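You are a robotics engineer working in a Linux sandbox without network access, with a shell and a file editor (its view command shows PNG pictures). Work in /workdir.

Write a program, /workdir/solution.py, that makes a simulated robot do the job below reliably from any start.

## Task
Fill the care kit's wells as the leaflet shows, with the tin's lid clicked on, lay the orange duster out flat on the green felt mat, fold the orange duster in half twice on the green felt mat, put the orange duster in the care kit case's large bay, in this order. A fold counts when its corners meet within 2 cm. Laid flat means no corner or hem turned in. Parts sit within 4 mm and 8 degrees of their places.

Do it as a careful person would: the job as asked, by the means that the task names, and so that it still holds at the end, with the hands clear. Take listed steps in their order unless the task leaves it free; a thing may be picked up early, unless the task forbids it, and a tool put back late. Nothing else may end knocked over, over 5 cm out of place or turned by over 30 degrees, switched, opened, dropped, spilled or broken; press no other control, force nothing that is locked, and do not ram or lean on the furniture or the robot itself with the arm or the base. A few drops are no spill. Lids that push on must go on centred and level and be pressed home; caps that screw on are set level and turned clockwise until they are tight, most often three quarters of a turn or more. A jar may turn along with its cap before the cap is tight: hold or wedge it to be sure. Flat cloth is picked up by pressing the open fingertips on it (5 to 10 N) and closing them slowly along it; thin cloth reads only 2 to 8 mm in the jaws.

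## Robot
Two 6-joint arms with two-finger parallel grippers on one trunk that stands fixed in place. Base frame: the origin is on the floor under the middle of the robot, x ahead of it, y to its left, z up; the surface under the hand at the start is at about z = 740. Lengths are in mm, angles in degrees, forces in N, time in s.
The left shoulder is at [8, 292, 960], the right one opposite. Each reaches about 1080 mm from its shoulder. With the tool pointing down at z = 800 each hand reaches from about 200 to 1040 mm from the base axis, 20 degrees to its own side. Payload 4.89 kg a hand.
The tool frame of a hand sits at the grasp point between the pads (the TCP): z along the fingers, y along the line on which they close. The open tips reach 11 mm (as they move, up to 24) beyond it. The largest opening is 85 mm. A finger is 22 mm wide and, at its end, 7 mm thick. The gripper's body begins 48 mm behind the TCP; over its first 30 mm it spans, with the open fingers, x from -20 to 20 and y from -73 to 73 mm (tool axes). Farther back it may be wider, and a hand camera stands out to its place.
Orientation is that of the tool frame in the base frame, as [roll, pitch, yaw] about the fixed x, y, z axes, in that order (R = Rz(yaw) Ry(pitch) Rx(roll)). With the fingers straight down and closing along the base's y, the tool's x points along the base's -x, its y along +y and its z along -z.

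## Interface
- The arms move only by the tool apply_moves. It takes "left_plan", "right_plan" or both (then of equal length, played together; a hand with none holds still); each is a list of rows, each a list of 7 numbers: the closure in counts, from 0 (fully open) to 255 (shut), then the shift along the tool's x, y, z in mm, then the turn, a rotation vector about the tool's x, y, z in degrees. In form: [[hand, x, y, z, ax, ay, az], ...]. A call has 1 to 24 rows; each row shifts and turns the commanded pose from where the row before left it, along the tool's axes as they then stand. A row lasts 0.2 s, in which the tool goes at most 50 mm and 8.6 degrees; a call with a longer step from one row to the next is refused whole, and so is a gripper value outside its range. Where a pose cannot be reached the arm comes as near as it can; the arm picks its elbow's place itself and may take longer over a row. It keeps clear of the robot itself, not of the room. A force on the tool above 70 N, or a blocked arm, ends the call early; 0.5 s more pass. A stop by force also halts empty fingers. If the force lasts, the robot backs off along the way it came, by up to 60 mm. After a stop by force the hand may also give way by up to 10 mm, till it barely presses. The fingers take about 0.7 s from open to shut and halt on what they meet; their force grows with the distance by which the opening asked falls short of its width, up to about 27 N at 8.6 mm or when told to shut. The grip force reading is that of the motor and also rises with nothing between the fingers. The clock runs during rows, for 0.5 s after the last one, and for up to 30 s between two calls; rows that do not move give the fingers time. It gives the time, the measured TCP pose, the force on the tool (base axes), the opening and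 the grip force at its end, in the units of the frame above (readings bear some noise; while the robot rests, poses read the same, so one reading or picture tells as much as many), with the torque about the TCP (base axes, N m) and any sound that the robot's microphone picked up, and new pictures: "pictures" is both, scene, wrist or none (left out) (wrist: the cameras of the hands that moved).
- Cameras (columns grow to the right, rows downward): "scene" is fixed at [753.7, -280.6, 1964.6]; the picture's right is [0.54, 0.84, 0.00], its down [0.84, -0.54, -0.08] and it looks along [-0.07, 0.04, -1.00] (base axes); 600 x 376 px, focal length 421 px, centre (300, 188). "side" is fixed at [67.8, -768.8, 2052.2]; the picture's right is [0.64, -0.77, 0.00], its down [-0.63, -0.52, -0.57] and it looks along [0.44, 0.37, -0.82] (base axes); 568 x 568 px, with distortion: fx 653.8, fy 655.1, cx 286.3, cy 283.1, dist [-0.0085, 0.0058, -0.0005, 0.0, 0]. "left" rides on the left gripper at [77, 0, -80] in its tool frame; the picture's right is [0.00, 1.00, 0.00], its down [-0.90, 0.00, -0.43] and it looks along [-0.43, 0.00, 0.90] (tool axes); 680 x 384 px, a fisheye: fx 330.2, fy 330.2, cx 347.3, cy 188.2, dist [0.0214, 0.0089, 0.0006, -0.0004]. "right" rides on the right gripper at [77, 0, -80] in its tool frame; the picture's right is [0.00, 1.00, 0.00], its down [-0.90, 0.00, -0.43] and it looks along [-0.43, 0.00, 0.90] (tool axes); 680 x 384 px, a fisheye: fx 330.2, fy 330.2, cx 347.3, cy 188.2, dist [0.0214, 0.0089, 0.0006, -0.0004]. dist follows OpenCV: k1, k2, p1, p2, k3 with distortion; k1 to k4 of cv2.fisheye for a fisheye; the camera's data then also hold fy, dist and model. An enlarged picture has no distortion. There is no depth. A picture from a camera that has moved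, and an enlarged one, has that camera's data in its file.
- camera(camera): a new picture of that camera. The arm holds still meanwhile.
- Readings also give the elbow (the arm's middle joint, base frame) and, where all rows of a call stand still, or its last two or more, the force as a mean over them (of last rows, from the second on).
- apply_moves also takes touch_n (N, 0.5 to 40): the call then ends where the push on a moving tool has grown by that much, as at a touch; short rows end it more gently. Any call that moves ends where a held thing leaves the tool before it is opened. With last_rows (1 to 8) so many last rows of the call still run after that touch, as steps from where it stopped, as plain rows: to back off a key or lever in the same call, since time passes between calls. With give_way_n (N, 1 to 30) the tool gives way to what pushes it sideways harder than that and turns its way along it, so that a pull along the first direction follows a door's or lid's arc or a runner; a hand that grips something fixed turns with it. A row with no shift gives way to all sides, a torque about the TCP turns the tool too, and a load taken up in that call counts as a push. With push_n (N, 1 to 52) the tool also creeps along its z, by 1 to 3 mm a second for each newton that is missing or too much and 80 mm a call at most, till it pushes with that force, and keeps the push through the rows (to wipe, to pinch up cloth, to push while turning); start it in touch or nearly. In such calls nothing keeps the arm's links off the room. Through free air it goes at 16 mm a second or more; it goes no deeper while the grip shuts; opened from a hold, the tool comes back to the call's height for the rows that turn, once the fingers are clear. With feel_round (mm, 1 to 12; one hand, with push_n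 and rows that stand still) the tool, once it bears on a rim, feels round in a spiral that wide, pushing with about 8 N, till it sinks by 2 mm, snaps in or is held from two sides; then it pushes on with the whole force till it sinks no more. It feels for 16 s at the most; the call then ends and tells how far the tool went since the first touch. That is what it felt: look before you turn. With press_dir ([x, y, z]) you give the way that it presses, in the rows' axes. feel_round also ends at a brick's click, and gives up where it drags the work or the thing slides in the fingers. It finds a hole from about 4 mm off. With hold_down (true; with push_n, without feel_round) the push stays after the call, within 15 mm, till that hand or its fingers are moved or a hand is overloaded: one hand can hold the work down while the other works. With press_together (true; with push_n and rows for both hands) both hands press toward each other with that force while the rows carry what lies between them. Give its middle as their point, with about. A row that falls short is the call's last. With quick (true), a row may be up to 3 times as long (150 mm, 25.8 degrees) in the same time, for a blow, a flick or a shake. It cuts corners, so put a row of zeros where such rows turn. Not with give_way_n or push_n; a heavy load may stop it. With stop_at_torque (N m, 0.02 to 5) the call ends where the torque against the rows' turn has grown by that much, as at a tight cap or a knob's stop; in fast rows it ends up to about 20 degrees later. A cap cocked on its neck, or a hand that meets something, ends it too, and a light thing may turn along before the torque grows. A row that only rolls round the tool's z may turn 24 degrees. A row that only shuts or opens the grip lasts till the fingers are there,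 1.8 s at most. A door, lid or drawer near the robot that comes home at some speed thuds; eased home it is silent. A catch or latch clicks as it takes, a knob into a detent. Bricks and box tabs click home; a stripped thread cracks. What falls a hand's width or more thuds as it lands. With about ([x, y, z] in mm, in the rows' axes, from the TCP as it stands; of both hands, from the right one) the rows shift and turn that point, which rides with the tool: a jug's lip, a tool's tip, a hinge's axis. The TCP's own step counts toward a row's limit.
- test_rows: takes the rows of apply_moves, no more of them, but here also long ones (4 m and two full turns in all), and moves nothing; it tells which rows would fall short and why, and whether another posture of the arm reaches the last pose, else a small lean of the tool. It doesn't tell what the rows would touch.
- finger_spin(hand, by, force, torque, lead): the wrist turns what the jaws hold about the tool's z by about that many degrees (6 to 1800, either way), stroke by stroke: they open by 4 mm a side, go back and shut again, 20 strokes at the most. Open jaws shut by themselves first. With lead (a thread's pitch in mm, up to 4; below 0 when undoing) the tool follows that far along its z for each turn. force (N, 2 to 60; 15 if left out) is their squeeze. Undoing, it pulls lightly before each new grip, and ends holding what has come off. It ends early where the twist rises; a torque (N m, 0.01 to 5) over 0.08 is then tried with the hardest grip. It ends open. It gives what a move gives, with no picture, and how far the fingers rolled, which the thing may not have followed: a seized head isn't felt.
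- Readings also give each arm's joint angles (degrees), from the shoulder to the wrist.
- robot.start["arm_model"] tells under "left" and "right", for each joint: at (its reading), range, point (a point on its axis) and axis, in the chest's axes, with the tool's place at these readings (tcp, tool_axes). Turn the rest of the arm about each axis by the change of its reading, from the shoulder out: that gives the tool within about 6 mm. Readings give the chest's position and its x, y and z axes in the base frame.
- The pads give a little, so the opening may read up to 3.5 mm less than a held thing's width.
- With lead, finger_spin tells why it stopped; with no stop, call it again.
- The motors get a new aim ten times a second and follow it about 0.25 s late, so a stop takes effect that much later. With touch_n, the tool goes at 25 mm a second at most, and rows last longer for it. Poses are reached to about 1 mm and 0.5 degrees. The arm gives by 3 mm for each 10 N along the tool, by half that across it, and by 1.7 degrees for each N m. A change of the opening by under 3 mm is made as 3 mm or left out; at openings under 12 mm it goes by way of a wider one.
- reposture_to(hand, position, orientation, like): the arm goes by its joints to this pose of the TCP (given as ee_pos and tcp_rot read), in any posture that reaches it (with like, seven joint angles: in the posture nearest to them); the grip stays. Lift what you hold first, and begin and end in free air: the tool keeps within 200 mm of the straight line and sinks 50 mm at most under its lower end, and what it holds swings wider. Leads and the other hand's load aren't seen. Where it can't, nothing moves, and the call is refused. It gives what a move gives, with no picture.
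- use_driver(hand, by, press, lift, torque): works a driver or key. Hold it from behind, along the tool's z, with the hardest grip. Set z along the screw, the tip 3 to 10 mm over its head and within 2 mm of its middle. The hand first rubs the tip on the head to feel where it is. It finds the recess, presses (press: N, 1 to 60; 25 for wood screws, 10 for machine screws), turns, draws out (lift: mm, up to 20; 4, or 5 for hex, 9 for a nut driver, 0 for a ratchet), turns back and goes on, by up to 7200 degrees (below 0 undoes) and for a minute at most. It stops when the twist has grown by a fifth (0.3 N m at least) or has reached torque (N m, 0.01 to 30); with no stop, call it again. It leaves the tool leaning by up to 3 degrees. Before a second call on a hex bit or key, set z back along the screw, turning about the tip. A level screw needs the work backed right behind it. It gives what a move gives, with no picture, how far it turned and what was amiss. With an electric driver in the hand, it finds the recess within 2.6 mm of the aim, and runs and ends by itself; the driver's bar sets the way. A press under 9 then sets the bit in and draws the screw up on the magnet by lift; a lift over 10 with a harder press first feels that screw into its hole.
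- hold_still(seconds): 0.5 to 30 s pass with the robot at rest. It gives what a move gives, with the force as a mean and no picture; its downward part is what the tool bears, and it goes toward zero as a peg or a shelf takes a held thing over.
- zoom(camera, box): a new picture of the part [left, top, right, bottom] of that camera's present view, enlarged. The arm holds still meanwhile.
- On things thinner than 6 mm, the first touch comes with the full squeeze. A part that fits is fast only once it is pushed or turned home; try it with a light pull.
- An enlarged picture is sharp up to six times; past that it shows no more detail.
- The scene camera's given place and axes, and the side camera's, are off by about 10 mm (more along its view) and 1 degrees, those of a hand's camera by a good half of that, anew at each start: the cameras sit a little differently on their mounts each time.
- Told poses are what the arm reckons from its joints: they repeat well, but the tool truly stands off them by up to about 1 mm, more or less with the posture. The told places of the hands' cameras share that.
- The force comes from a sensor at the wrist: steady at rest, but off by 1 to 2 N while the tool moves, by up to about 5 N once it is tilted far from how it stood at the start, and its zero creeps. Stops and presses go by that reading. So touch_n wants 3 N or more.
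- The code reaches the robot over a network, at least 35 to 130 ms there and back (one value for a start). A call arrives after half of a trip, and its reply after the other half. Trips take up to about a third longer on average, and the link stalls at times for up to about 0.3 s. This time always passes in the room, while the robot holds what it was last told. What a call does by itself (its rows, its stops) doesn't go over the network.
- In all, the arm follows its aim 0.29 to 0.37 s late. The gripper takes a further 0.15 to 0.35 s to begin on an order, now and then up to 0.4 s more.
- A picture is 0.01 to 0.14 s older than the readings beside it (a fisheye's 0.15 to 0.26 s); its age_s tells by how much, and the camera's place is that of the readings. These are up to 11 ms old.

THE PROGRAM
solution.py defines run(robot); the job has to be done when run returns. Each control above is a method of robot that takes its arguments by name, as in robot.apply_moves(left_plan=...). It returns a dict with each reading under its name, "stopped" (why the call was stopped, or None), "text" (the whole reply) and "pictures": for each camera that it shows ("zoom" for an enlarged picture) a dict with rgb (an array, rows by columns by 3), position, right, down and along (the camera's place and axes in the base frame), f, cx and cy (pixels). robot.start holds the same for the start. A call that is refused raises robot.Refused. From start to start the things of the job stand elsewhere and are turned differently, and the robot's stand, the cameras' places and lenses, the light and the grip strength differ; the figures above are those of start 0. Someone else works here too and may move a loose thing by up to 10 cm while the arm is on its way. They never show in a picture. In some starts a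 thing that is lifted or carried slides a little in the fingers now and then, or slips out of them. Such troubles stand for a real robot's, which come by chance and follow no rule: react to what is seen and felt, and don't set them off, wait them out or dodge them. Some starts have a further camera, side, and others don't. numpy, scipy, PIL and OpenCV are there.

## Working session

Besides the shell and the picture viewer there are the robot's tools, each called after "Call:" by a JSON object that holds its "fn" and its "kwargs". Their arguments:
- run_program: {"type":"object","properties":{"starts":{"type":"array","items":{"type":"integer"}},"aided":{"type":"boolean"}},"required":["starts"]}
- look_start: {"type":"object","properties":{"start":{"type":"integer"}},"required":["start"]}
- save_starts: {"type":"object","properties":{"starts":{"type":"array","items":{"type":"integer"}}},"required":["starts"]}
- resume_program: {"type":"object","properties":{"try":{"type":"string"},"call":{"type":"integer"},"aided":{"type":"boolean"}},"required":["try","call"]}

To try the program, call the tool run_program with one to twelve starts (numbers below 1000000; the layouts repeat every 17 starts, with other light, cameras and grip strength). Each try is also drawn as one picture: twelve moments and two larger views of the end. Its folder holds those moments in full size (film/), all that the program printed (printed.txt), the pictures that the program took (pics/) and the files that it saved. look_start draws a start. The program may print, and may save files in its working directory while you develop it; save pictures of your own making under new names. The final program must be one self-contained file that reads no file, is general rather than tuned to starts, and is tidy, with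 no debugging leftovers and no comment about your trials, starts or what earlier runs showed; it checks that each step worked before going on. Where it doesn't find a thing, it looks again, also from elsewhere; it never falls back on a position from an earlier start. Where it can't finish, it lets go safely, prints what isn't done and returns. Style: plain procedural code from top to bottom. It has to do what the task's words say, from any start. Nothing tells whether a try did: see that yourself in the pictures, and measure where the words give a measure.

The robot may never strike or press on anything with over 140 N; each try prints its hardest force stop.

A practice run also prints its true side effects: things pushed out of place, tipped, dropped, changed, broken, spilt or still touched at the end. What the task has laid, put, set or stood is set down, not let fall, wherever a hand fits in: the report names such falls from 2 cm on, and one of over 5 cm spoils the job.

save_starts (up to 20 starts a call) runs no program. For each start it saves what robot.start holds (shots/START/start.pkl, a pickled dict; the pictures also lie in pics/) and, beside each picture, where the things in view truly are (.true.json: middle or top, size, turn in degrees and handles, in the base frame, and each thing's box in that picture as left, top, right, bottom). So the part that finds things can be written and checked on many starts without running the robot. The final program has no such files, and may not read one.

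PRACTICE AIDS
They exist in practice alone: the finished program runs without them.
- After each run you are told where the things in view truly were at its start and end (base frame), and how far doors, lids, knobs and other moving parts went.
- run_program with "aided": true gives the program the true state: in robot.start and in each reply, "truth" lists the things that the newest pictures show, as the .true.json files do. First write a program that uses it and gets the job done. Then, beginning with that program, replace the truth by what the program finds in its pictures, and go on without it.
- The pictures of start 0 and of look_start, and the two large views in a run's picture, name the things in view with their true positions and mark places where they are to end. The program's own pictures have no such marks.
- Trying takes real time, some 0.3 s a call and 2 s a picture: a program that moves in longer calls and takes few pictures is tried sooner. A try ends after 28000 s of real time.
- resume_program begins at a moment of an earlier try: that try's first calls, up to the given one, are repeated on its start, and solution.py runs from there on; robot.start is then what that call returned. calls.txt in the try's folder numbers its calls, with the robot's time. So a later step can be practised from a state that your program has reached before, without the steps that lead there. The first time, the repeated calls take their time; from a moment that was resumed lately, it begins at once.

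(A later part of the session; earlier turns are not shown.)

```bash
cd /workdir; python3 -c "
import json,pickle
for s in range(17):
    d=pickle.load(open(f'shots/{s}/start.pkl','rb'))
    print('==',s,d['left_ee_pos'],d['right_ee_pos'],d['chest position'],list(d['pictures']), [ (p['rgb'].shape, round(p['f'])) for p in d['pictures'].values()])
    T={}
    for c in d['pictures']:
        for t in json.load(open(f'shots/{s}/pics/000_{c}.true.json'))['things']: T[t['name']]=t
    for n,t in T.items():
        print('  ',n,{k:v for k,v in t.items() if k not in('name','box','foot_top_z','corners')})
"; python3 -c "
from PIL import Image
for c,n in (('scene',3),('left',3),('right',3)):
    ims=[Image.open(f'/workdir/shots/{s}/pics/000_{c}.png') for s in range(17)]
    w,h=680,384
    M=Image.new('RGB',(w*3,h*6))
    for i,im in enumerate(ims): M.paste(im,((i%3)*w,(i//3)*h))
    M.save(f'/workdir/pics/all_{c}.png')
"
```

```text
== 0 [555.9, 70.8, 1052.6] [535.1, -353.7, 1052.0] [-0.1, -0.1, 960.0] ['scene', 'right', 'left', 'side'] [((376, 600, 3), 421), ((384, 680, 3), 330), ((384, 680, 3), 330), ((568, 568, 3), 654)]
   care kit case {'centre': [669.0, -566.0, 753.0], 'size': [190.0, 338.0, 26.0], 'yaw': -158.0, 'tilt': 0}
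   beeswax tin {'centre': [591.0, 77.0, 755.0], 'size': [52.0, 52.0, 30.0], 'yaw': -142.0, 'tilt': 0}
   buffing brush {'centre': [717.0, 266.0, 755.0], 'size': [80.0, 31.0, 31.0], 'yaw': 78.0, 'tilt': 0}
   leather oil bottle {'centre': [770.0, 163.0, 778.0], 'size': [32.0, 32.0, 76.0], 'yaw': 174.0, 'tilt': 0}
   leather dye bottle {'centre': [726.0, 36.0, 774.0], 'size': [27.0, 27.0, 68.0], 'yaw': 170.0, 'tilt': 0}
   wool dauber {'centre': [523.0, 41.0, 766.0], 'size': [29.0, 29.0, 52.0], 'yaw': -99.0, 'tilt': 0}
   edge slicker {'centre': [587.0, 217.0, 754.0], 'size': [84.0, 22.0, 28.0], 'yaw': 8.0, 'tilt': 0}
   suede eraser {'centre': [699.0, 134.0, 757.0], 'size': [18.0, 38.0, 34.0], 'yaw': -40.0, 'tilt': 0}
   beeswax tin lid {'centre': [600.0, 359.0, 744.0], 'size': [52.0, 52.0, 9.0], 'yaw': -20.0, 'tilt': 0}
   orange duster {'centre': [583.0, -67.0, 758.0], 'top_z': 802.0, 'own_corners': [[502.0, 25.0, 749.0], [565.0, -72.0, 744.0], [556.0, -124.0, 743.0], [638.0, 12.0, 742.0]], 'lies_open': 0.27}
   green felt mat {'top': [720.0, -180.0, 742.0], 'size': [360.0, 360.0], 'yaw': -90.0}
   care kit case's large bay {'top': [698.0, -639.0, 746.0], 'size': [174.0, 166.0], 'yaw': -158.0}
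   kit leaflet {'centre': [909.0, 240.0, 873.0], 'size': [420.0, 193.0, 265.0], 'yaw': -90.0, 'tilt': 0}
== 1 [506.7, 322.0, 1005.2] [700.2, -274.0, 997.9] [0.2, 0.1, 960.3] ['scene', 'right', 'left', 'side'] [((376, 600, 3), 478), ((384, 680, 3), 330), ((384, 680, 3), 330), ((568, 568, 3), 564)]
   care kit case {'centre': [504.0, -375.0, 753.0], 'size': [190.0, 338.0, 26.0], 'yaw': -80.0, 'tilt': 0}
   beeswax tin {'centre': [352.0, 307.0, 755.0], 'size': [52.0, 52.0, 30.0], 'yaw': 73.0, 'tilt': 0}
   buffing brush {'centre': [552.0, 398.0, 755.0], 'size': [80.0, 31.0, 31.0], 'yaw': 89.0, 'tilt': 0}
   leather oil bottle {'centre': [423.0, 470.0, 778.0], 'size': [32.0, 32.0, 76.0], 'yaw': 130.0, 'tilt': 0}
   leather dye bottle {'centre': [456.0, 396.0, 774.0], 'size': [27.0, 27.0, 68.0], 'yaw': 175.0, 'tilt': 0}
   wool dauber {'centre': [551.0, 510.0, 766.0], 'size': [29.0, 29.0, 52.0], 'yaw': 27.0, 'tilt': 0}
   edge slicker {'centre': [428.0, 300.0, 754.0], 'size': [84.0, 22.0, 28.0], 'yaw': -105.0, 'tilt': 0}
   suede eraser {'centre': [517.0, 286.0, 757.0], 'size': [18.0, 38.0, 34.0], 'yaw': -114.0, 'tilt': 0}
   beeswax tin lid {'centre': [389.0, 397.0, 744.0], 'size': [52.0, 52.0, 9.0], 'yaw': -103.0, 'tilt': 0}
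   orange duster {'centre': [450.0, 80.0, 762.0], 'top_z': 792.0, 'own_corners': [[369.0, 92.0, 751.0], [445.0, 73.0, 742.0], [427.0, 10.0, 743.0], [480.0, 162.0, 743.0]], 'lies_open': 0.22}
   green felt mat {'top': [520.0, 20.0, 742.0], 'size': [360.0, 360.0], 'yaw': -90.0}
   care kit case's large bay {'top': [581.0, -361.0, 746.0], 'size': [174.0, 166.0], 'yaw': -80.0}
   kit leaflet {'centre': [709.0, 440.0, 873.0], 'size': [420.0, 193.0, 265.0], 'yaw': -90.0, 'tilt': 0}
== 2 [535.7, 164.5, 1067.9] [589.2, -336.5, 1067.6] [0.0, 0.0, 960.0] ['scene', 'right', 'left', 'side'] [((376, 600, 3), 333), ((384, 680, 3), 330), ((384, 680, 3), 330), ((568, 568, 3), 583)]
   care kit case {'centre': [733.0, -458.0, 753.0], 'size': [190.0, 338.0, 26.0], 'yaw': 100.0, 'tilt': 0}
   beeswax tin {'centre': [724.0, 96.0, 755.0], 'size': [52.0, 52.0, 30.0], 'yaw': -99.0, 'tilt': 0}
   buffing brush {'centre': [666.0, 419.0, 755.0], 'size': [80.0, 31.0, 31.0], 'yaw': -101.0, 'tilt': 0}
   leather oil bottle {'centre': [575.0, 79.0, 778.0], 'size': [32.0, 32.0, 76.0], 'yaw': 21.0, 'tilt': 0}
   leather dye bottle {'centre': [731.0, 216.0, 774.0], 'size': [27.0, 27.0, 68.0], 'yaw': 112.0, 'tilt': 0}
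   wool dauber {'centre': [668.0, 167.0, 766.0], 'size': [29.0, 29.0, 52.0], 'yaw': -107.0, 'tilt': 0}
   edge slicker {'centre': [546.0, 371.0, 754.0], 'size': [84.0, 22.0, 28.0], 'yaw': 119.0, 'tilt': 0}
   suede eraser {'centre': [636.0, 263.0, 757.0], 'size': [18.0, 38.0, 34.0], 'yaw': 163.0, 'tilt': 0}
   beeswax tin lid {'centre': [580.0, 184.0, 744.0], 'size': [52.0, 52.0, 9.0], 'yaw': -143.0, 'tilt': 0}
   orange duster {'centre': [633.0, 24.0, 759.0], 'top_z': 798.0, 'own_corners': [[569.0, 42.0, 743.0], [619.0, 11.0, 744.0], [628.0, -45.0, 748.0], [617.0, 138.0, 741.0]], 'lies_open': 0.27}
   green felt mat {'top': [720.0, -130.0, 742.0], 'size': [360.0, 360.0], 'yaw': -90.0}
   care kit case's large bay {'top': [656.0, -471.0, 746.0], 'size': [174.0, 166.0], 'yaw': 100.0}
== 3 [558.1, 50.0, 1078.3] [656.2, -470.7, 1011.9] [0.1, -0.1, 959.8] ['scene', 'right', 'left', 'side'] [((376, 600, 3), 472), ((384, 680, 3), 330), ((384, 680, 3), 330), ((568, 568, 3), 491)]
   care kit case {'centre': [646.0, -544.0, 754.0], 'size': [190.0, 338.0, 26.0], 'yaw': 16.0, 'tilt': 0}
   beeswax tin {'centre': [658.0, 13.0, 755.0], 'size': [52.0, 52.0, 30.0], 'yaw': -8.0, 'tilt': 0}
   buffing brush {'centre': [577.0, 24.0, 755.0], 'size': [80.0, 31.0, 31.0], 'yaw': 91.0, 'tilt': 0}
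   leather oil bottle {'centre': [771.0, -34.0, 779.0], 'size': [32.0, 32.0, 76.0], 'yaw': -157.0, 'tilt': 5}
   leather dye bottle {'centre': [634.0, 81.0, 774.0], 'size': [27.0, 27.0, 68.0], 'yaw': -137.0, 'tilt': 0}
   wool dauber {'centre': [722.0, 191.0, 766.0], 'size': [29.0, 29.0, 52.0], 'yaw': -114.0, 'tilt': 0}
   edge slicker {'centre': [613.0, 166.0, 754.0], 'size': [84.0, 22.0, 28.0], 'yaw': -76.0, 'tilt': 0}
   suede eraser {'centre': [765.0, 95.0, 757.0], 'size': [18.0, 38.0, 34.0], 'yaw': 144.0, 'tilt': 0}
   beeswax tin lid {'centre': [546.0, 164.0, 744.0], 'size': [52.0, 52.0, 9.0], 'yaw': 87.0, 'tilt': 0}
   orange duster {'centre': [558.0, -110.0, 758.0], 'top_z': 796.0, 'own_corners': [[488.0, -125.0, 733.0], [541.0, -124.0, 745.0], [661.0, -198.0, 743.0], [548.0, -18.0, 741.0]], 'lies_open': 0.33}
   green felt mat {'top': [720.0, -230.0, 742.0], 'size': [360.0, 360.0], 'yaw': -90.0}
   care kit case's large bay {'top': [625.0, -469.0, 748.0], 'size': [174.0, 166.0], 'yaw': 16.0}
   kit leaflet {'centre': [909.0, 190.0, 873.0], 'size': [420.0, 193.0, 265.0], 'yaw': -90.0, 'tilt': 0}
== 4 [545.9, 128.0, 1038.2] [622.2, -337.5, 982.3] [-0.0, 0.1, 960.0] ['scene', 'right', 'left', 'side'] [((376, 600, 3), 328), ((384, 680, 3), 330), ((384, 680, 3), 330), ((568, 568, 3), 514)]
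   care kit case {'centre': [861.0, -544.0, 754.0], 'size': [190.0, 338.0, 26.0], 'yaw': -34.0, 'tilt': 0}
   beeswax tin {'centre': [845.0, 374.0, 755.0], 'size': [52.0, 52.0, 30.0], 'yaw': 59.0, 'tilt': 0}
   buffing brush {'centre': [828.0, 99.0, 755.0], 'size': [80.0, 31.0, 31.0], 'yaw': 3.0, 'tilt': 0}
   leather oil bottle {'centre': [765.0, 154.0, 778.0], 'size': [32.0, 32.0, 76.0], 'yaw': 20.0, 'tilt': 0}
   leather dye bottle {'centre': [876.0, 154.0, 774.0], 'size': [27.0, 27.0, 68.0], 'yaw': 122.0, 'tilt': 0}
   wool dauber {'centre': [672.0, 220.0, 766.0], 'size': [29.0, 29.0, 52.0], 'yaw': 26.0, 'tilt': 0}
   edge slicker {'centre': [881.0, 244.0, 754.0], 'size': [84.0, 22.0, 28.0], 'yaw': 7.0, 'tilt': 0}
   suede eraser {'centre': [745.0, 81.0, 757.0], 'size': [18.0, 38.0, 34.0], 'yaw': -107.0, 'tilt': 0}
   beeswax tin lid {'centre': [759.0, 12.0, 746.0], 'size': [52.0, 52.0, 9.0], 'yaw': -176.0, 'tilt': 3}
   orange duster {'centre': [750.0, -48.0, 762.0], 'top_z': 801.0, 'own_corners': [[671.0, -22.0, 752.0], [739.0, -65.0, 743.0], [728.0, -96.0, 743.0], [782.0, 31.0, 749.0]], 'lies_open': 0.21}
   green felt mat {'top': [870.0, -180.0, 742.0], 'size': [360.0, 360.0], 'yaw': -90.0}
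   care kit case's large bay {'top': [905.0, -479.0, 748.0], 'size': [174.0, 166.0], 'yaw': -34.0}
== 5 [620.7, 192.7, 986.5] [556.0, -347.8, 1024.4] [0.1, 0.1, 960.1] ['scene', 'right', 'left', 'side'] [((376, 600, 3), 306), ((384, 680, 3), 330), ((384, 680, 3), 330), ((568, 568, 3), 673)]
   care kit case {'centre': [744.0, -432.0, 754.0], 'size': [190.0, 338.0, 26.0], 'yaw': 19.0, 'tilt': 0}
   beeswax tin {'centre': [772.0, 137.0, 755.0], 'size': [52.0, 52.0, 30.0], 'yaw': 94.0, 'tilt': 0}
   buffing brush {'centre': [687.0, 210.0, 755.0], 'size': [80.0, 31.0, 31.0], 'yaw': 113.0, 'tilt': 0}
   leather oil bottle {'centre': [591.0, 199.0, 778.0], 'size': [32.0, 32.0, 76.0], 'yaw': -74.0, 'tilt': 0}
   leather dye bottle {'centre': [591.0, 264.0, 774.0], 'size': [27.0, 27.0, 68.0], 'yaw': 108.0, 'tilt': 0}
   wool dauber {'centre': [571.0, 109.0, 766.0], 'size': [29.0, 29.0, 52.0], 'yaw': -55.0, 'tilt': 0}
   edge slicker {'centre': [732.0, 395.0, 754.0], 'size': [84.0, 22.0, 28.0], 'yaw': -39.0, 'tilt': 0}
   suede eraser {'centre': [651.0, 390.0, 757.0], 'size': [18.0, 38.0, 34.0], 'yaw': -154.0, 'tilt': 0}
   beeswax tin lid {'centre': [675.0, 305.0, 744.0], 'size': [52.0, 52.0, 9.0], 'yaw': 31.0, 'tilt': 0}
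   orange duster {'centre': [658.0, 90.0, 761.0], 'top_z': 799.0, 'own_corners': [[591.0, 152.0, 751.0], [649.0, 93.0, 743.0], [612.0, 53.0, 764.0], [707.0, 175.0, 741.0]], 'lies_open': 0.25}
   green felt mat {'top': [770.0, -80.0, 742.0], 'size': [360.0, 360.0], 'yaw': -90.0}
   care kit case's large bay {'top': [718.0, -359.0, 748.0], 'size': [174.0, 166.0], 'yaw': 19.0}
   kit leaflet {'centre': [949.0, 342.0, 873.0], 'size': [420.0, 193.0, 265.0], 'yaw': -89.0, 'tilt': 0}
== 6 [676.8, 215.6, 1045.3] [659.9, -349.7, 1078.8] [-0.1, -0.1, 959.8] ['scene', 'right', 'left', 'side'] [((376, 600, 3), 507), ((384, 680, 3), 330), ((384, 680, 3), 330), ((568, 568, 3), 496)]
   care kit case {'centre': [666.0, -409.0, 753.0], 'size': [190.0, 338.0, 26.0], 'yaw': 151.0, 'tilt': 0}
   beeswax tin {'centre': [493.0, 214.0, 755.0], 'size': [52.0, 52.0, 30.0], 'yaw': -152.0, 'tilt': 0}
   buffing brush {'centre': [574.0, 486.0, 755.0], 'size': [80.0, 31.0, 31.0], 'yaw': -136.0, 'tilt': 0}
   leather oil bottle {'centre': [526.0, 390.0, 778.0], 'size': [32.0, 32.0, 76.0], 'yaw': 140.0, 'tilt': 0}
   leather dye bottle {'centre': [719.0, 200.0, 774.0], 'size': [27.0, 27.0, 68.0], 'yaw': -83.0, 'tilt': 0}
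   wool dauber {'centre': [680.0, 492.0, 766.0], 'size': [29.0, 29.0, 52.0], 'yaw': 30.0, 'tilt': 0}
   edge slicker {'centre': [624.0, 395.0, 754.0], 'size': [84.0, 22.0, 28.0], 'yaw': 4.0, 'tilt': 0}
   suede eraser {'centre': [689.0, 282.0, 757.0], 'size': [18.0, 38.0, 34.0], 'yaw': 60.0, 'tilt': 0}
   beeswax tin lid {'centre': [616.0, 201.0, 744.0], 'size': [52.0, 52.0, 9.0], 'yaw': 155.0, 'tilt': 0}
   orange duster {'centre': [554.0, 57.0, 760.0], 'top_z': 800.0, 'own_corners': [[465.0, 90.0, 750.0], [535.0, 50.0, 743.0], [570.0, -26.0, 755.0], [595.0, 135.0, 743.0]], 'lies_open': 0.28}
   green felt mat {'top': [670.0, -30.0, 742.0], 'size': [360.0, 360.0], 'yaw': -90.0}
   care kit case's large bay {'top': [629.0, -478.0, 746.0], 'size': [174.0, 166.0], 'yaw': 151.0}
   kit leaflet {'centre': [857.0, 382.0, 873.0], 'size': [420.0, 193.0, 265.0], 'yaw': -90.0, 'tilt': 0}
== 7 [652.7, 252.5, 1042.9] [678.6, -392.0, 1072.9] [-0.0, 0.0, 960.0] ['scene', 'right', 'left', 'side'] [((376, 600, 3), 316), ((384, 680, 3), 330), ((384, 680, 3), 330), ((568, 568, 3), 454)]
   care kit case {'centre': [873.0, -459.0, 753.0], 'size': [190.0, 338.0, 26.0], 'yaw': -56.0, 'tilt': 0}
   beeswax tin {'centre': [855.0, 333.0, 755.0], 'size': [52.0, 52.0, 30.0], 'yaw': -39.0, 'tilt': 0}
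   buffing brush {'centre': [642.0, 441.0, 755.0], 'size': [80.0, 31.0, 31.0], 'yaw': 74.0, 'tilt': 0}
   leather oil bottle {'centre': [829.0, 223.0, 778.0], 'size': [32.0, 32.0, 76.0], 'yaw': 40.0, 'tilt': 0}
   leather dye bottle {'centre': [736.0, 230.0, 774.0], 'size': [27.0, 27.0, 68.0], 'yaw': 35.0, 'tilt': 0}
   wool dauber {'centre': [752.0, 136.0, 766.0], 'size': [29.0, 29.0, 52.0], 'yaw': 29.0, 'tilt': 0}
   edge slicker {'centre': [736.0, 422.0, 754.0], 'size': [84.0, 22.0, 28.0], 'yaw': -33.0, 'tilt': 0}
   suede eraser {'centre': [686.0, 307.0, 757.0], 'size': [18.0, 38.0, 34.0], 'yaw': -82.0, 'tilt': 0}
   beeswax tin lid {'centre': [842.0, 144.0, 744.0], 'size': [52.0, 52.0, 9.0], 'yaw': 59.0, 'tilt': 0}
   orange duster {'centre': [746.0, 65.0, 762.0], 'top_z': 794.0, 'own_corners': [[712.0, 165.0, 746.0], [741.0, 62.0, 742.0], [703.0, -4.0, 743.0], [739.0, 162.0, 789.0]], 'lies_open': 0.25}
   green felt mat {'top': [820.0, -80.0, 742.0], 'size': [360.0, 360.0], 'yaw': -90.0}
   care kit case's large bay {'top': [938.0, -415.0, 746.0], 'size': [174.0, 166.0], 'yaw': -56.0}
   kit leaflet {'centre': [1009.0, 340.0, 873.0], 'size': [420.0, 193.0, 265.0], 'yaw': -90.0, 'tilt': 0}
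== 8 [532.7, 268.5, 1035.2] [587.1, -283.7, 1031.9] [-0.1, 0.0, 959.9] ['scene', 'right', 'left', 'side'] [((376, 600, 3), 434), ((384, 680, 3), 330), ((384, 680, 3), 330), ((568, 568, 3), 451)]
   care kit case {'centre': [728.0, -357.0, 754.0], 'size': [190.0, 338.0, 26.0], 'yaw': -17.0, 'tilt': 0}
   beeswax tin {'centre': [785.0, 203.0, 755.0], 'size': [52.0, 52.0, 30.0], 'yaw': 88.0, 'tilt': 0}
   buffing brush {'centre': [728.0, 379.0, 755.0], 'size': [80.0, 31.0, 31.0], 'yaw': 113.0, 'tilt': 0}
   leather oil bottle {'centre': [776.0, 292.0, 778.0], 'size': [32.0, 32.0, 76.0], 'yaw': -177.0, 'tilt': 0}
   leather dye bottle {'centre': [577.0, 213.0, 774.0], 'size': [27.0, 27.0, 68.0], 'yaw': 108.0, 'tilt': 0}
   wool dauber {'centre': [576.0, 67.0, 767.0], 'size': [29.0, 29.0, 52.0], 'yaw': 29.0, 'tilt': 5}
   edge slicker {'centre': [793.0, 446.0, 754.0], 'size': [84.0, 22.0, 28.0], 'yaw': -98.0, 'tilt': 0}
   suede eraser {'centre': [645.0, 209.0, 757.0], 'size': [18.0, 38.0, 34.0], 'yaw': 97.0, 'tilt': 0}
   beeswax tin lid {'centre': [647.0, 281.0, 744.0], 'size': [52.0, 52.0, 9.0], 'yaw': 161.0, 'tilt': 0}
   orange duster {'centre': [645.0, 103.0, 759.0], 'top_z': 794.0, 'own_corners': [[546.0, 132.0, 745.0], [624.0, 95.0, 742.0], [653.0, 38.0, 753.0], [689.0, 216.0, 741.0]], 'lies_open': 0.33}
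   green felt mat {'top': [770.0, -30.0, 742.0], 'size': [360.0, 360.0], 'yaw': -90.0}
   care kit case's large bay {'top': [751.0, -282.0, 748.0], 'size': [174.0, 166.0], 'yaw': -17.0}
== 9 [546.4, 122.7, 1040.8] [622.3, -391.6, 1004.9] [0.2, 0.0, 960.0] ['scene', 'right', 'left', 'side'] [((376, 600, 3), 459), ((384, 680, 3), 330), ((384, 680, 3), 330), ((568, 568, 3), 580)]
   care kit case {'centre': [757.0, -596.0, 753.0], 'size': [190.0, 338.0, 26.0], 'yaw': -136.0, 'tilt': 0}
   beeswax tin {'centre': [572.0, -174.0, 756.0], 'size': [52.0, 52.0, 30.0], 'yaw': -82.0, 'tilt': 3}
   buffing brush {'centre': [662.0, 173.0, 755.0], 'size': [80.0, 31.0, 31.0], 'yaw': 81.0, 'tilt': 0}
   leather oil bottle {'centre': [737.0, 93.0, 778.0], 'size': [32.0, 32.0, 76.0], 'yaw': -51.0, 'tilt': 0}
   leather dye bottle {'centre': [824.0, 54.0, 774.0], 'size': [27.0, 27.0, 68.0], 'yaw': -14.0, 'tilt': 0}
   wool dauber {'centre': [607.0, 263.0, 766.0], 'size': [29.0, 29.0, 52.0], 'yaw': 44.0, 'tilt': 0}
   edge slicker {'centre': [765.0, 205.0, 754.0], 'size': [84.0, 22.0, 28.0], 'yaw': 86.0, 'tilt': 0}
   suede eraser {'centre': [658.0, 50.0, 757.0], 'size': [18.0, 38.0, 34.0], 'yaw': 78.0, 'tilt': 0}
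   beeswax tin lid {'centre': [558.0, -42.0, 744.0], 'size': [52.0, 52.0, 9.0], 'yaw': 123.0, 'tilt': 0}
   orange duster {'centre': [641.0, -1.0, 763.0], 'top_z': 808.0, 'own_corners': [[570.0, 26.0, 756.0], [635.0, -31.0, 745.0], [628.0, -104.0, 744.0], [667.0, 73.0, 741.0]], 'lies_open': 0.21}
   green felt mat {'top': [770.0, -180.0, 742.0], 'size': [360.0, 360.0], 'yaw': -90.0}
   care kit case's large bay {'top': [811.0, -652.0, 746.0], 'size': [174.0, 166.0], 'yaw': -136.0}
== 10 [517.5, 215.4, 1058.5] [661.2, -286.6, 1000.3] [0.0, 0.1, 960.1] ['scene', 'right', 'left', 'side'] [((376, 600, 3), 489), ((384, 680, 3), 330), ((384, 680, 3), 330), ((568, 568, 3), 491)]
   care kit case {'centre': [774.0, -441.0, 754.0], 'size': [190.0, 338.0, 26.0], 'yaw': -133.0, 'tilt': 0}
   beeswax tin {'centre': [638.0, 117.0, 755.0], 'size': [52.0, 52.0, 30.0], 'yaw': -140.0, 'tilt': 0}
   buffing brush {'centre': [638.0, 256.0, 755.0], 'size': [80.0, 31.0, 31.0], 'yaw': -159.0, 'tilt': 0}
   leather oil bottle {'centre': [751.0, 167.0, 778.0], 'size': [32.0, 32.0, 76.0], 'yaw': -119.0, 'tilt': 0}
   leather dye bottle {'centre': [588.0, 321.0, 774.0], 'size': [27.0, 27.0, 68.0], 'yaw': 49.0, 'tilt': 0}
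   wool dauber {'centre': [782.0, 95.0, 766.0], 'size': [29.0, 29.0, 52.0], 'yaw': 107.0, 'tilt': 0}
   edge slicker {'centre': [774.0, 376.0, 754.0], 'size': [84.0, 22.0, 28.0], 'yaw': 168.0, 'tilt': 0}
   suede eraser {'centre': [781.0, 250.0, 757.0], 'size': [18.0, 38.0, 34.0], 'yaw': -100.0, 'tilt': 0}
   beeswax tin lid {'centre': [663.0, 368.0, 744.0], 'size': [52.0, 52.0, 9.0], 'yaw': 63.0, 'tilt': 0}
   orange duster {'centre': [706.0, -17.0, 761.0], 'top_z': 797.0, 'own_corners': [[618.0, 4.0, 760.0], [690.0, -18.0, 743.0], [696.0, -79.0, 743.0], [722.0, 78.0, 741.0]], 'lies_open': 0.25}
   green felt mat {'top': [770.0, -130.0, 742.0], 'size': [360.0, 360.0], 'yaw': -90.0}
   care kit case's large bay {'top': [831.0, -494.0, 747.0], 'size': [174.0, 166.0], 'yaw': -133.0}
== 11 [605.8, 179.1, 1052.0] [526.7, -318.5, 1081.7] [-0.1, 0.1, 960.2] ['scene', 'right', 'left', 'side'] [((376, 600, 3), 328), ((384, 680, 3), 330), ((384, 680, 3), 330), ((568, 568, 3), 752)]
   care kit case {'centre': [706.0, -508.0, 753.0], 'size': [190.0, 338.0, 26.0], 'yaw': -85.0, 'tilt': 0}
   beeswax tin {'centre': [556.0, 99.0, 755.0], 'size': [52.0, 52.0, 30.0], 'yaw': -4.0, 'tilt': 0}
   buffing brush {'centre': [619.0, 196.0, 755.0], 'size': [80.0, 31.0, 31.0], 'yaw': -81.0, 'tilt': 0}
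   leather oil bottle {'centre': [728.0, 154.0, 778.0], 'size': [32.0, 32.0, 76.0], 'yaw': -104.0, 'tilt': 0}
   leather dye bottle {'centre': [522.0, 201.0, 774.0], 'size': [27.0, 27.0, 68.0], 'yaw': 90.0, 'tilt': 0}
   wool dauber {'centre': [688.0, 15.0, 767.0], 'size': [29.0, 29.0, 52.0], 'yaw': 124.0, 'tilt': 5}
   edge slicker {'centre': [690.0, 241.0, 754.0], 'size': [84.0, 22.0, 28.0], 'yaw': 73.0, 'tilt': 0}
   suede eraser {'centre': [691.0, 70.0, 757.0], 'size': [18.0, 38.0, 34.0], 'yaw': 140.0, 'tilt': 0}
   beeswax tin lid {'centre': [558.0, 362.0, 744.0], 'size': [52.0, 52.0, 9.0], 'yaw': -148.0, 'tilt': 0}
   orange duster {'centre': [612.0, -64.0, 760.0], 'top_z': 796.0, 'own_corners': [[536.0, -20.0, 764.0], [601.0, -67.0, 742.0], [569.0, -114.0, 743.0], [644.0, 23.0, 742.0]], 'lies_open': 0.24}
   green felt mat {'top': [670.0, -180.0, 742.0], 'size': [360.0, 360.0], 'yaw': -90.0}
   care kit case's large bay {'top': [784.0, -500.0, 746.0], 'size': [174.0, 166.0], 'yaw': -85.0}
   kit leaflet {'centre': [866.0, 235.0, 873.0], 'size': [420.0, 193.0, 265.0], 'yaw': -90.0, 'tilt': 0}
== 12 [581.2, 211.2, 979.7] [523.2, -200.8, 1057.7] [0.0, -0.1, 960.0] ['scene', 'right', 'left', 'side'] [((376, 600, 3), 299), ((384, 680, 3), 330), ((384, 680, 3), 330), ((568, 568, 3), 752)]
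   care kit case {'centre': [838.0, -380.0, 753.0], 'size': [190.0, 338.0, 26.0], 'yaw': -68.0, 'tilt': 0}
   beeswax tin {'centre': [577.0, 9.0, 757.0], 'size': [52.0, 52.0, 30.0], 'yaw': -11.0, 'tilt': 4}
   buffing brush {'centre': [699.0, 390.0, 755.0], 'size': [80.0, 31.0, 31.0], 'yaw': 135.0, 'tilt': 0}
   leather oil bottle {'centre': [755.0, 291.0, 778.0], 'size': [32.0, 32.0, 76.0], 'yaw': 46.0, 'tilt': 0}
   leather dye bottle {'centre': [809.0, 371.0, 774.0], 'size': [27.0, 27.0, 68.0], 'yaw': -128.0, 'tilt': 0}
   wool dauber {'centre': [671.0, 213.0, 766.0], 'size': [29.0, 29.0, 52.0], 'yaw': 160.0, 'tilt': 0}
   edge slicker {'centre': [816.0, 461.0, 754.0], 'size': [84.0, 22.0, 28.0], 'yaw': -84.0, 'tilt': 0}
   suede eraser {'centre': [620.0, 377.0, 757.0], 'size': [18.0, 38.0, 34.0], 'yaw': -41.0, 'tilt': 0}
   beeswax tin lid {'centre': [596.0, 251.0, 744.0], 'size': [52.0, 52.0, 9.0], 'yaw': -47.0, 'tilt': 0}
   orange duster {'centre': [604.0, 105.0, 751.0], 'top_z': 797.0, 'own_corners': [[500.0, 136.0, 709.0], [602.0, 100.0, 744.0], [687.0, -30.0, 743.0], [643.0, 208.0, 741.0]], 'lies_open': 0.37}
   green felt mat {'top': [770.0, -30.0, 742.0], 'size': [360.0, 360.0], 'yaw': -90.0}
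   care kit case's large bay {'top': [911.0, -351.0, 746.0], 'size': [174.0, 166.0], 'yaw': -68.0}
   kit leaflet {'centre': [959.0, 390.0, 873.0], 'size': [420.0, 193.0, 265.0], 'yaw': -90.0, 'tilt': 0}
== 13 [660.7, 250.7, 1004.6] [689.4, -322.4, 1020.5] [0.0, 0.1, 959.8] ['scene', 'right', 'left', 'side'] [((376, 600, 3), 287), ((384, 680, 3), 330), ((384, 680, 3), 330), ((568, 568, 3), 668)]
   care kit case {'centre': [843.0, -383.0, 754.0], 'size': [190.0, 338.0, 26.0], 'yaw': 20.0, 'tilt': 0}
   beeswax tin {'centre': [727.0, 279.0, 755.0], 'size': [52.0, 52.0, 30.0], 'yaw': 151.0, 'tilt': 0}
   buffing brush {'centre': [857.0, 396.0, 755.0], 'size': [80.0, 31.0, 31.0], 'yaw': 149.0, 'tilt': 0}
   leather oil bottle {'centre': [690.0, 203.0, 778.0], 'size': [32.0, 32.0, 76.0], 'yaw': -13.0, 'tilt': 0}
   leather dye bottle {'centre': [815.0, 241.0, 774.0], 'size': [27.0, 27.0, 68.0], 'yaw': 90.0, 'tilt': 0}
   wool dauber {'centre': [790.0, 185.0, 766.0], 'size': [29.0, 29.0, 52.0], 'yaw': -78.0, 'tilt': 0}
   edge slicker {'centre': [906.0, 493.0, 754.0], 'size': [84.0, 22.0, 28.0], 'yaw': -60.0, 'tilt': 0}
   suede eraser {'centre': [814.0, 291.0, 757.0], 'size': [18.0, 38.0, 34.0], 'yaw': 92.0, 'tilt': 0}
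   beeswax tin lid {'centre': [898.0, 227.0, 744.0], 'size': [52.0, 52.0, 9.0], 'yaw': 34.0, 'tilt': 0}
   orange duster {'centre': [783.0, 46.0, 762.0], 'top_z': 800.0, 'own_corners': [[700.0, 33.0, 757.0], [771.0, 43.0, 743.0], [772.0, -19.0, 752.0], [765.0, 151.0, 743.0]], 'lies_open': 0.27}
   green felt mat {'top': [870.0, -30.0, 742.0], 'size': [360.0, 360.0], 'yaw': -90.0}
   care kit case's large bay {'top': [815.0, -309.0, 748.0], 'size': [174.0, 166.0], 'yaw': 20.0}
== 14 [556.8, 65.3, 1057.4] [677.8, -426.5, 988.0] [-0.0, -0.1, 960.2] ['scene', 'right', 'left', 'side'] [((376, 600, 3), 326), ((384, 680, 3), 330), ((384, 680, 3), 330), ((568, 568, 3), 752)]
   care kit case {'centre': [753.0, -529.0, 753.0], 'size': [190.0, 338.0, 26.0], 'yaw': -105.0, 'tilt': 0}
   beeswax tin {'centre': [521.0, -75.0, 756.0], 'size': [52.0, 52.0, 30.0], 'yaw': -156.0, 'tilt': 3}
   buffing brush {'centre': [669.0, 131.0, 755.0], 'size': [80.0, 31.0, 31.0], 'yaw': 103.0, 'tilt': 0}
   leather oil bottle {'centre': [758.0, 89.0, 778.0], 'size': [32.0, 32.0, 76.0], 'yaw': 114.0, 'tilt': 0}
   leather dye bottle {'centre': [766.0, 233.0, 774.0], 'size': [27.0, 27.0, 68.0], 'yaw': 23.0, 'tilt': 0}
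   wool dauber {'centre': [618.0, 42.0, 766.0], 'size': [29.0, 29.0, 52.0], 'yaw': 1.0, 'tilt': 0}
   edge slicker {'centre': [671.0, 274.0, 754.0], 'size': [84.0, 22.0, 28.0], 'yaw': 157.0, 'tilt': 0}
   suede eraser {'centre': [592.0, 106.0, 757.0], 'size': [18.0, 38.0, 34.0], 'yaw': -129.0, 'tilt': 0}
   beeswax tin lid {'centre': [562.0, 184.0, 744.0], 'size': [52.0, 52.0, 9.0], 'yaw': 96.0, 'tilt': 0}
   orange duster {'centre': [599.0, -16.0, 765.0], 'top_z': 802.0, 'own_corners': [[529.0, 42.0, 759.0], [589.0, -19.0, 743.0], [569.0, -66.0, 743.0], [618.0, 65.0, 756.0]], 'lies_open': 0.24}
   green felt mat {'top': [720.0, -180.0, 742.0], 'size': [360.0, 360.0], 'yaw': -90.0}
   care kit case's large bay {'top': [828.0, -549.0, 746.0], 'size': [174.0, 166.0], 'yaw': -105.0}
== 15 [607.1, 249.2, 1009.3] [607.1, -300.4, 990.2] [-0.1, -0.2, 960.2] ['scene', 'right', 'left', 'side'] [((376, 600, 3), 386), ((384, 680, 3), 330), ((384, 680, 3), 330), ((568, 568, 3), 752)]
   care kit case {'centre': [698.0, -498.0, 753.0], 'size': [190.0, 338.0, 26.0], 'yaw': 117.0, 'tilt': 0}
   beeswax tin {'centre': [508.0, 172.0, 755.0], 'size': [52.0, 52.0, 30.0], 'yaw': -174.0, 'tilt': 0}
   buffing brush {'centre': [660.0, 405.0, 755.0], 'size': [80.0, 31.0, 31.0], 'yaw': 83.0, 'tilt': 0}
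   leather oil bottle {'centre': [520.0, 404.0, 778.0], 'size': [32.0, 32.0, 76.0], 'yaw': -174.0, 'tilt': 0}
   leather dye bottle {'centre': [614.0, 195.0, 774.0], 'size': [27.0, 27.0, 68.0], 'yaw': 48.0, 'tilt': 0}
   wool dauber {'centre': [530.0, 262.0, 766.0], 'size': [29.0, 29.0, 52.0], 'yaw': 85.0, 'tilt': 0}
   edge slicker {'centre': [603.0, 313.0, 754.0], 'size': [84.0, 22.0, 28.0], 'yaw': 149.0, 'tilt': 0}
   suede eraser {'centre': [699.0, 251.0, 757.0], 'size': [18.0, 38.0, 34.0], 'yaw': -108.0, 'tilt': 0}
   beeswax tin lid {'centre': [516.0, 339.0, 744.0], 'size': [52.0, 52.0, 9.0], 'yaw': 100.0, 'tilt': 0}
   orange duster {'centre': [606.0, 31.0, 761.0], 'top_z': 795.0, 'own_corners': [[530.0, 92.0, 761.0], [591.0, 42.0, 745.0], [572.0, -38.0, 747.0], [675.0, 114.0, 745.0]], 'lies_open': 0.29}
   green felt mat {'top': [670.0, -80.0, 742.0], 'size': [360.0, 360.0], 'yaw': -90.0}
   care kit case's large bay {'top': [628.0, -534.0, 746.0], 'size': [174.0, 166.0], 'yaw': 117.0}
   kit leaflet {'centre': [859.0, 340.0, 873.0], 'size': [420.0, 193.0, 265.0], 'yaw': -90.0, 'tilt': 0}
== 16 [546.3, 127.3, 1042.9] [665.6, -449.6, 1044.8] [-0.0, -0.1, 959.9] ['scene', 'right', 'left', 'side'] [((376, 600, 3), 308), ((384, 680, 3), 330), ((384, 680, 3), 330), ((568, 568, 3), 588)]
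   care kit case {'centre': [715.0, -436.0, 754.0], 'size': [190.0, 338.0, 26.0], 'yaw': -79.0, 'tilt': 1}
   beeswax tin {'centre': [549.0, 55.0, 755.0], 'size': [52.0, 52.0, 30.0], 'yaw': 4.0, 'tilt': 0}
   buffing brush {'centre': [745.0, 121.0, 755.0], 'size': [80.0, 31.0, 31.0], 'yaw': 77.0, 'tilt': 0}
   leather oil bottle {'centre': [682.0, 360.0, 778.0], 'size': [32.0, 32.0, 76.0], 'yaw': 82.0, 'tilt': 0}
   leather dye bottle {'centre': [552.0, 231.0, 774.0], 'size': [27.0, 27.0, 68.0], 'yaw': 37.0, 'tilt': 0}
   wool dauber {'centre': [649.0, 291.0, 766.0], 'size': [29.0, 29.0, 52.0], 'yaw': -104.0, 'tilt': 0}
   edge slicker {'centre': [679.0, 217.0, 754.0], 'size': [84.0, 22.0, 28.0], 'yaw': -165.0, 'tilt': 0}
   suede eraser {'centre': [580.0, 288.0, 757.0], 'size': [18.0, 38.0, 34.0], 'yaw': 73.0, 'tilt': 0}
   beeswax tin lid {'centre': [675.0, 134.0, 744.0], 'size': [52.0, 52.0, 9.0], 'yaw': -95.0, 'tilt': 0}
   orange duster {'centre': [620.0, -73.0, 761.0], 'top_z': 793.0, 'own_corners': [[534.0, -46.0, 756.0], [600.0, -82.0, 743.0], [592.0, -131.0, 743.0], [677.0, 17.0, 741.0]], 'lies_open': 0.25}
   green felt mat {'top': [720.0, -180.0, 742.0], 'size': [360.0, 360.0], 'yaw': -90.0}
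   care kit case's large bay {'top': [791.0, -421.0, 747.0], 'size': [174.0, 166.0], 'yaw': -79.0}
   kit leaflet {'centre': [909.0, 240.0, 873.0], 'size': [420.0, 193.0, 265.0], 'yaw': -90.0, 'tilt': 0}
```

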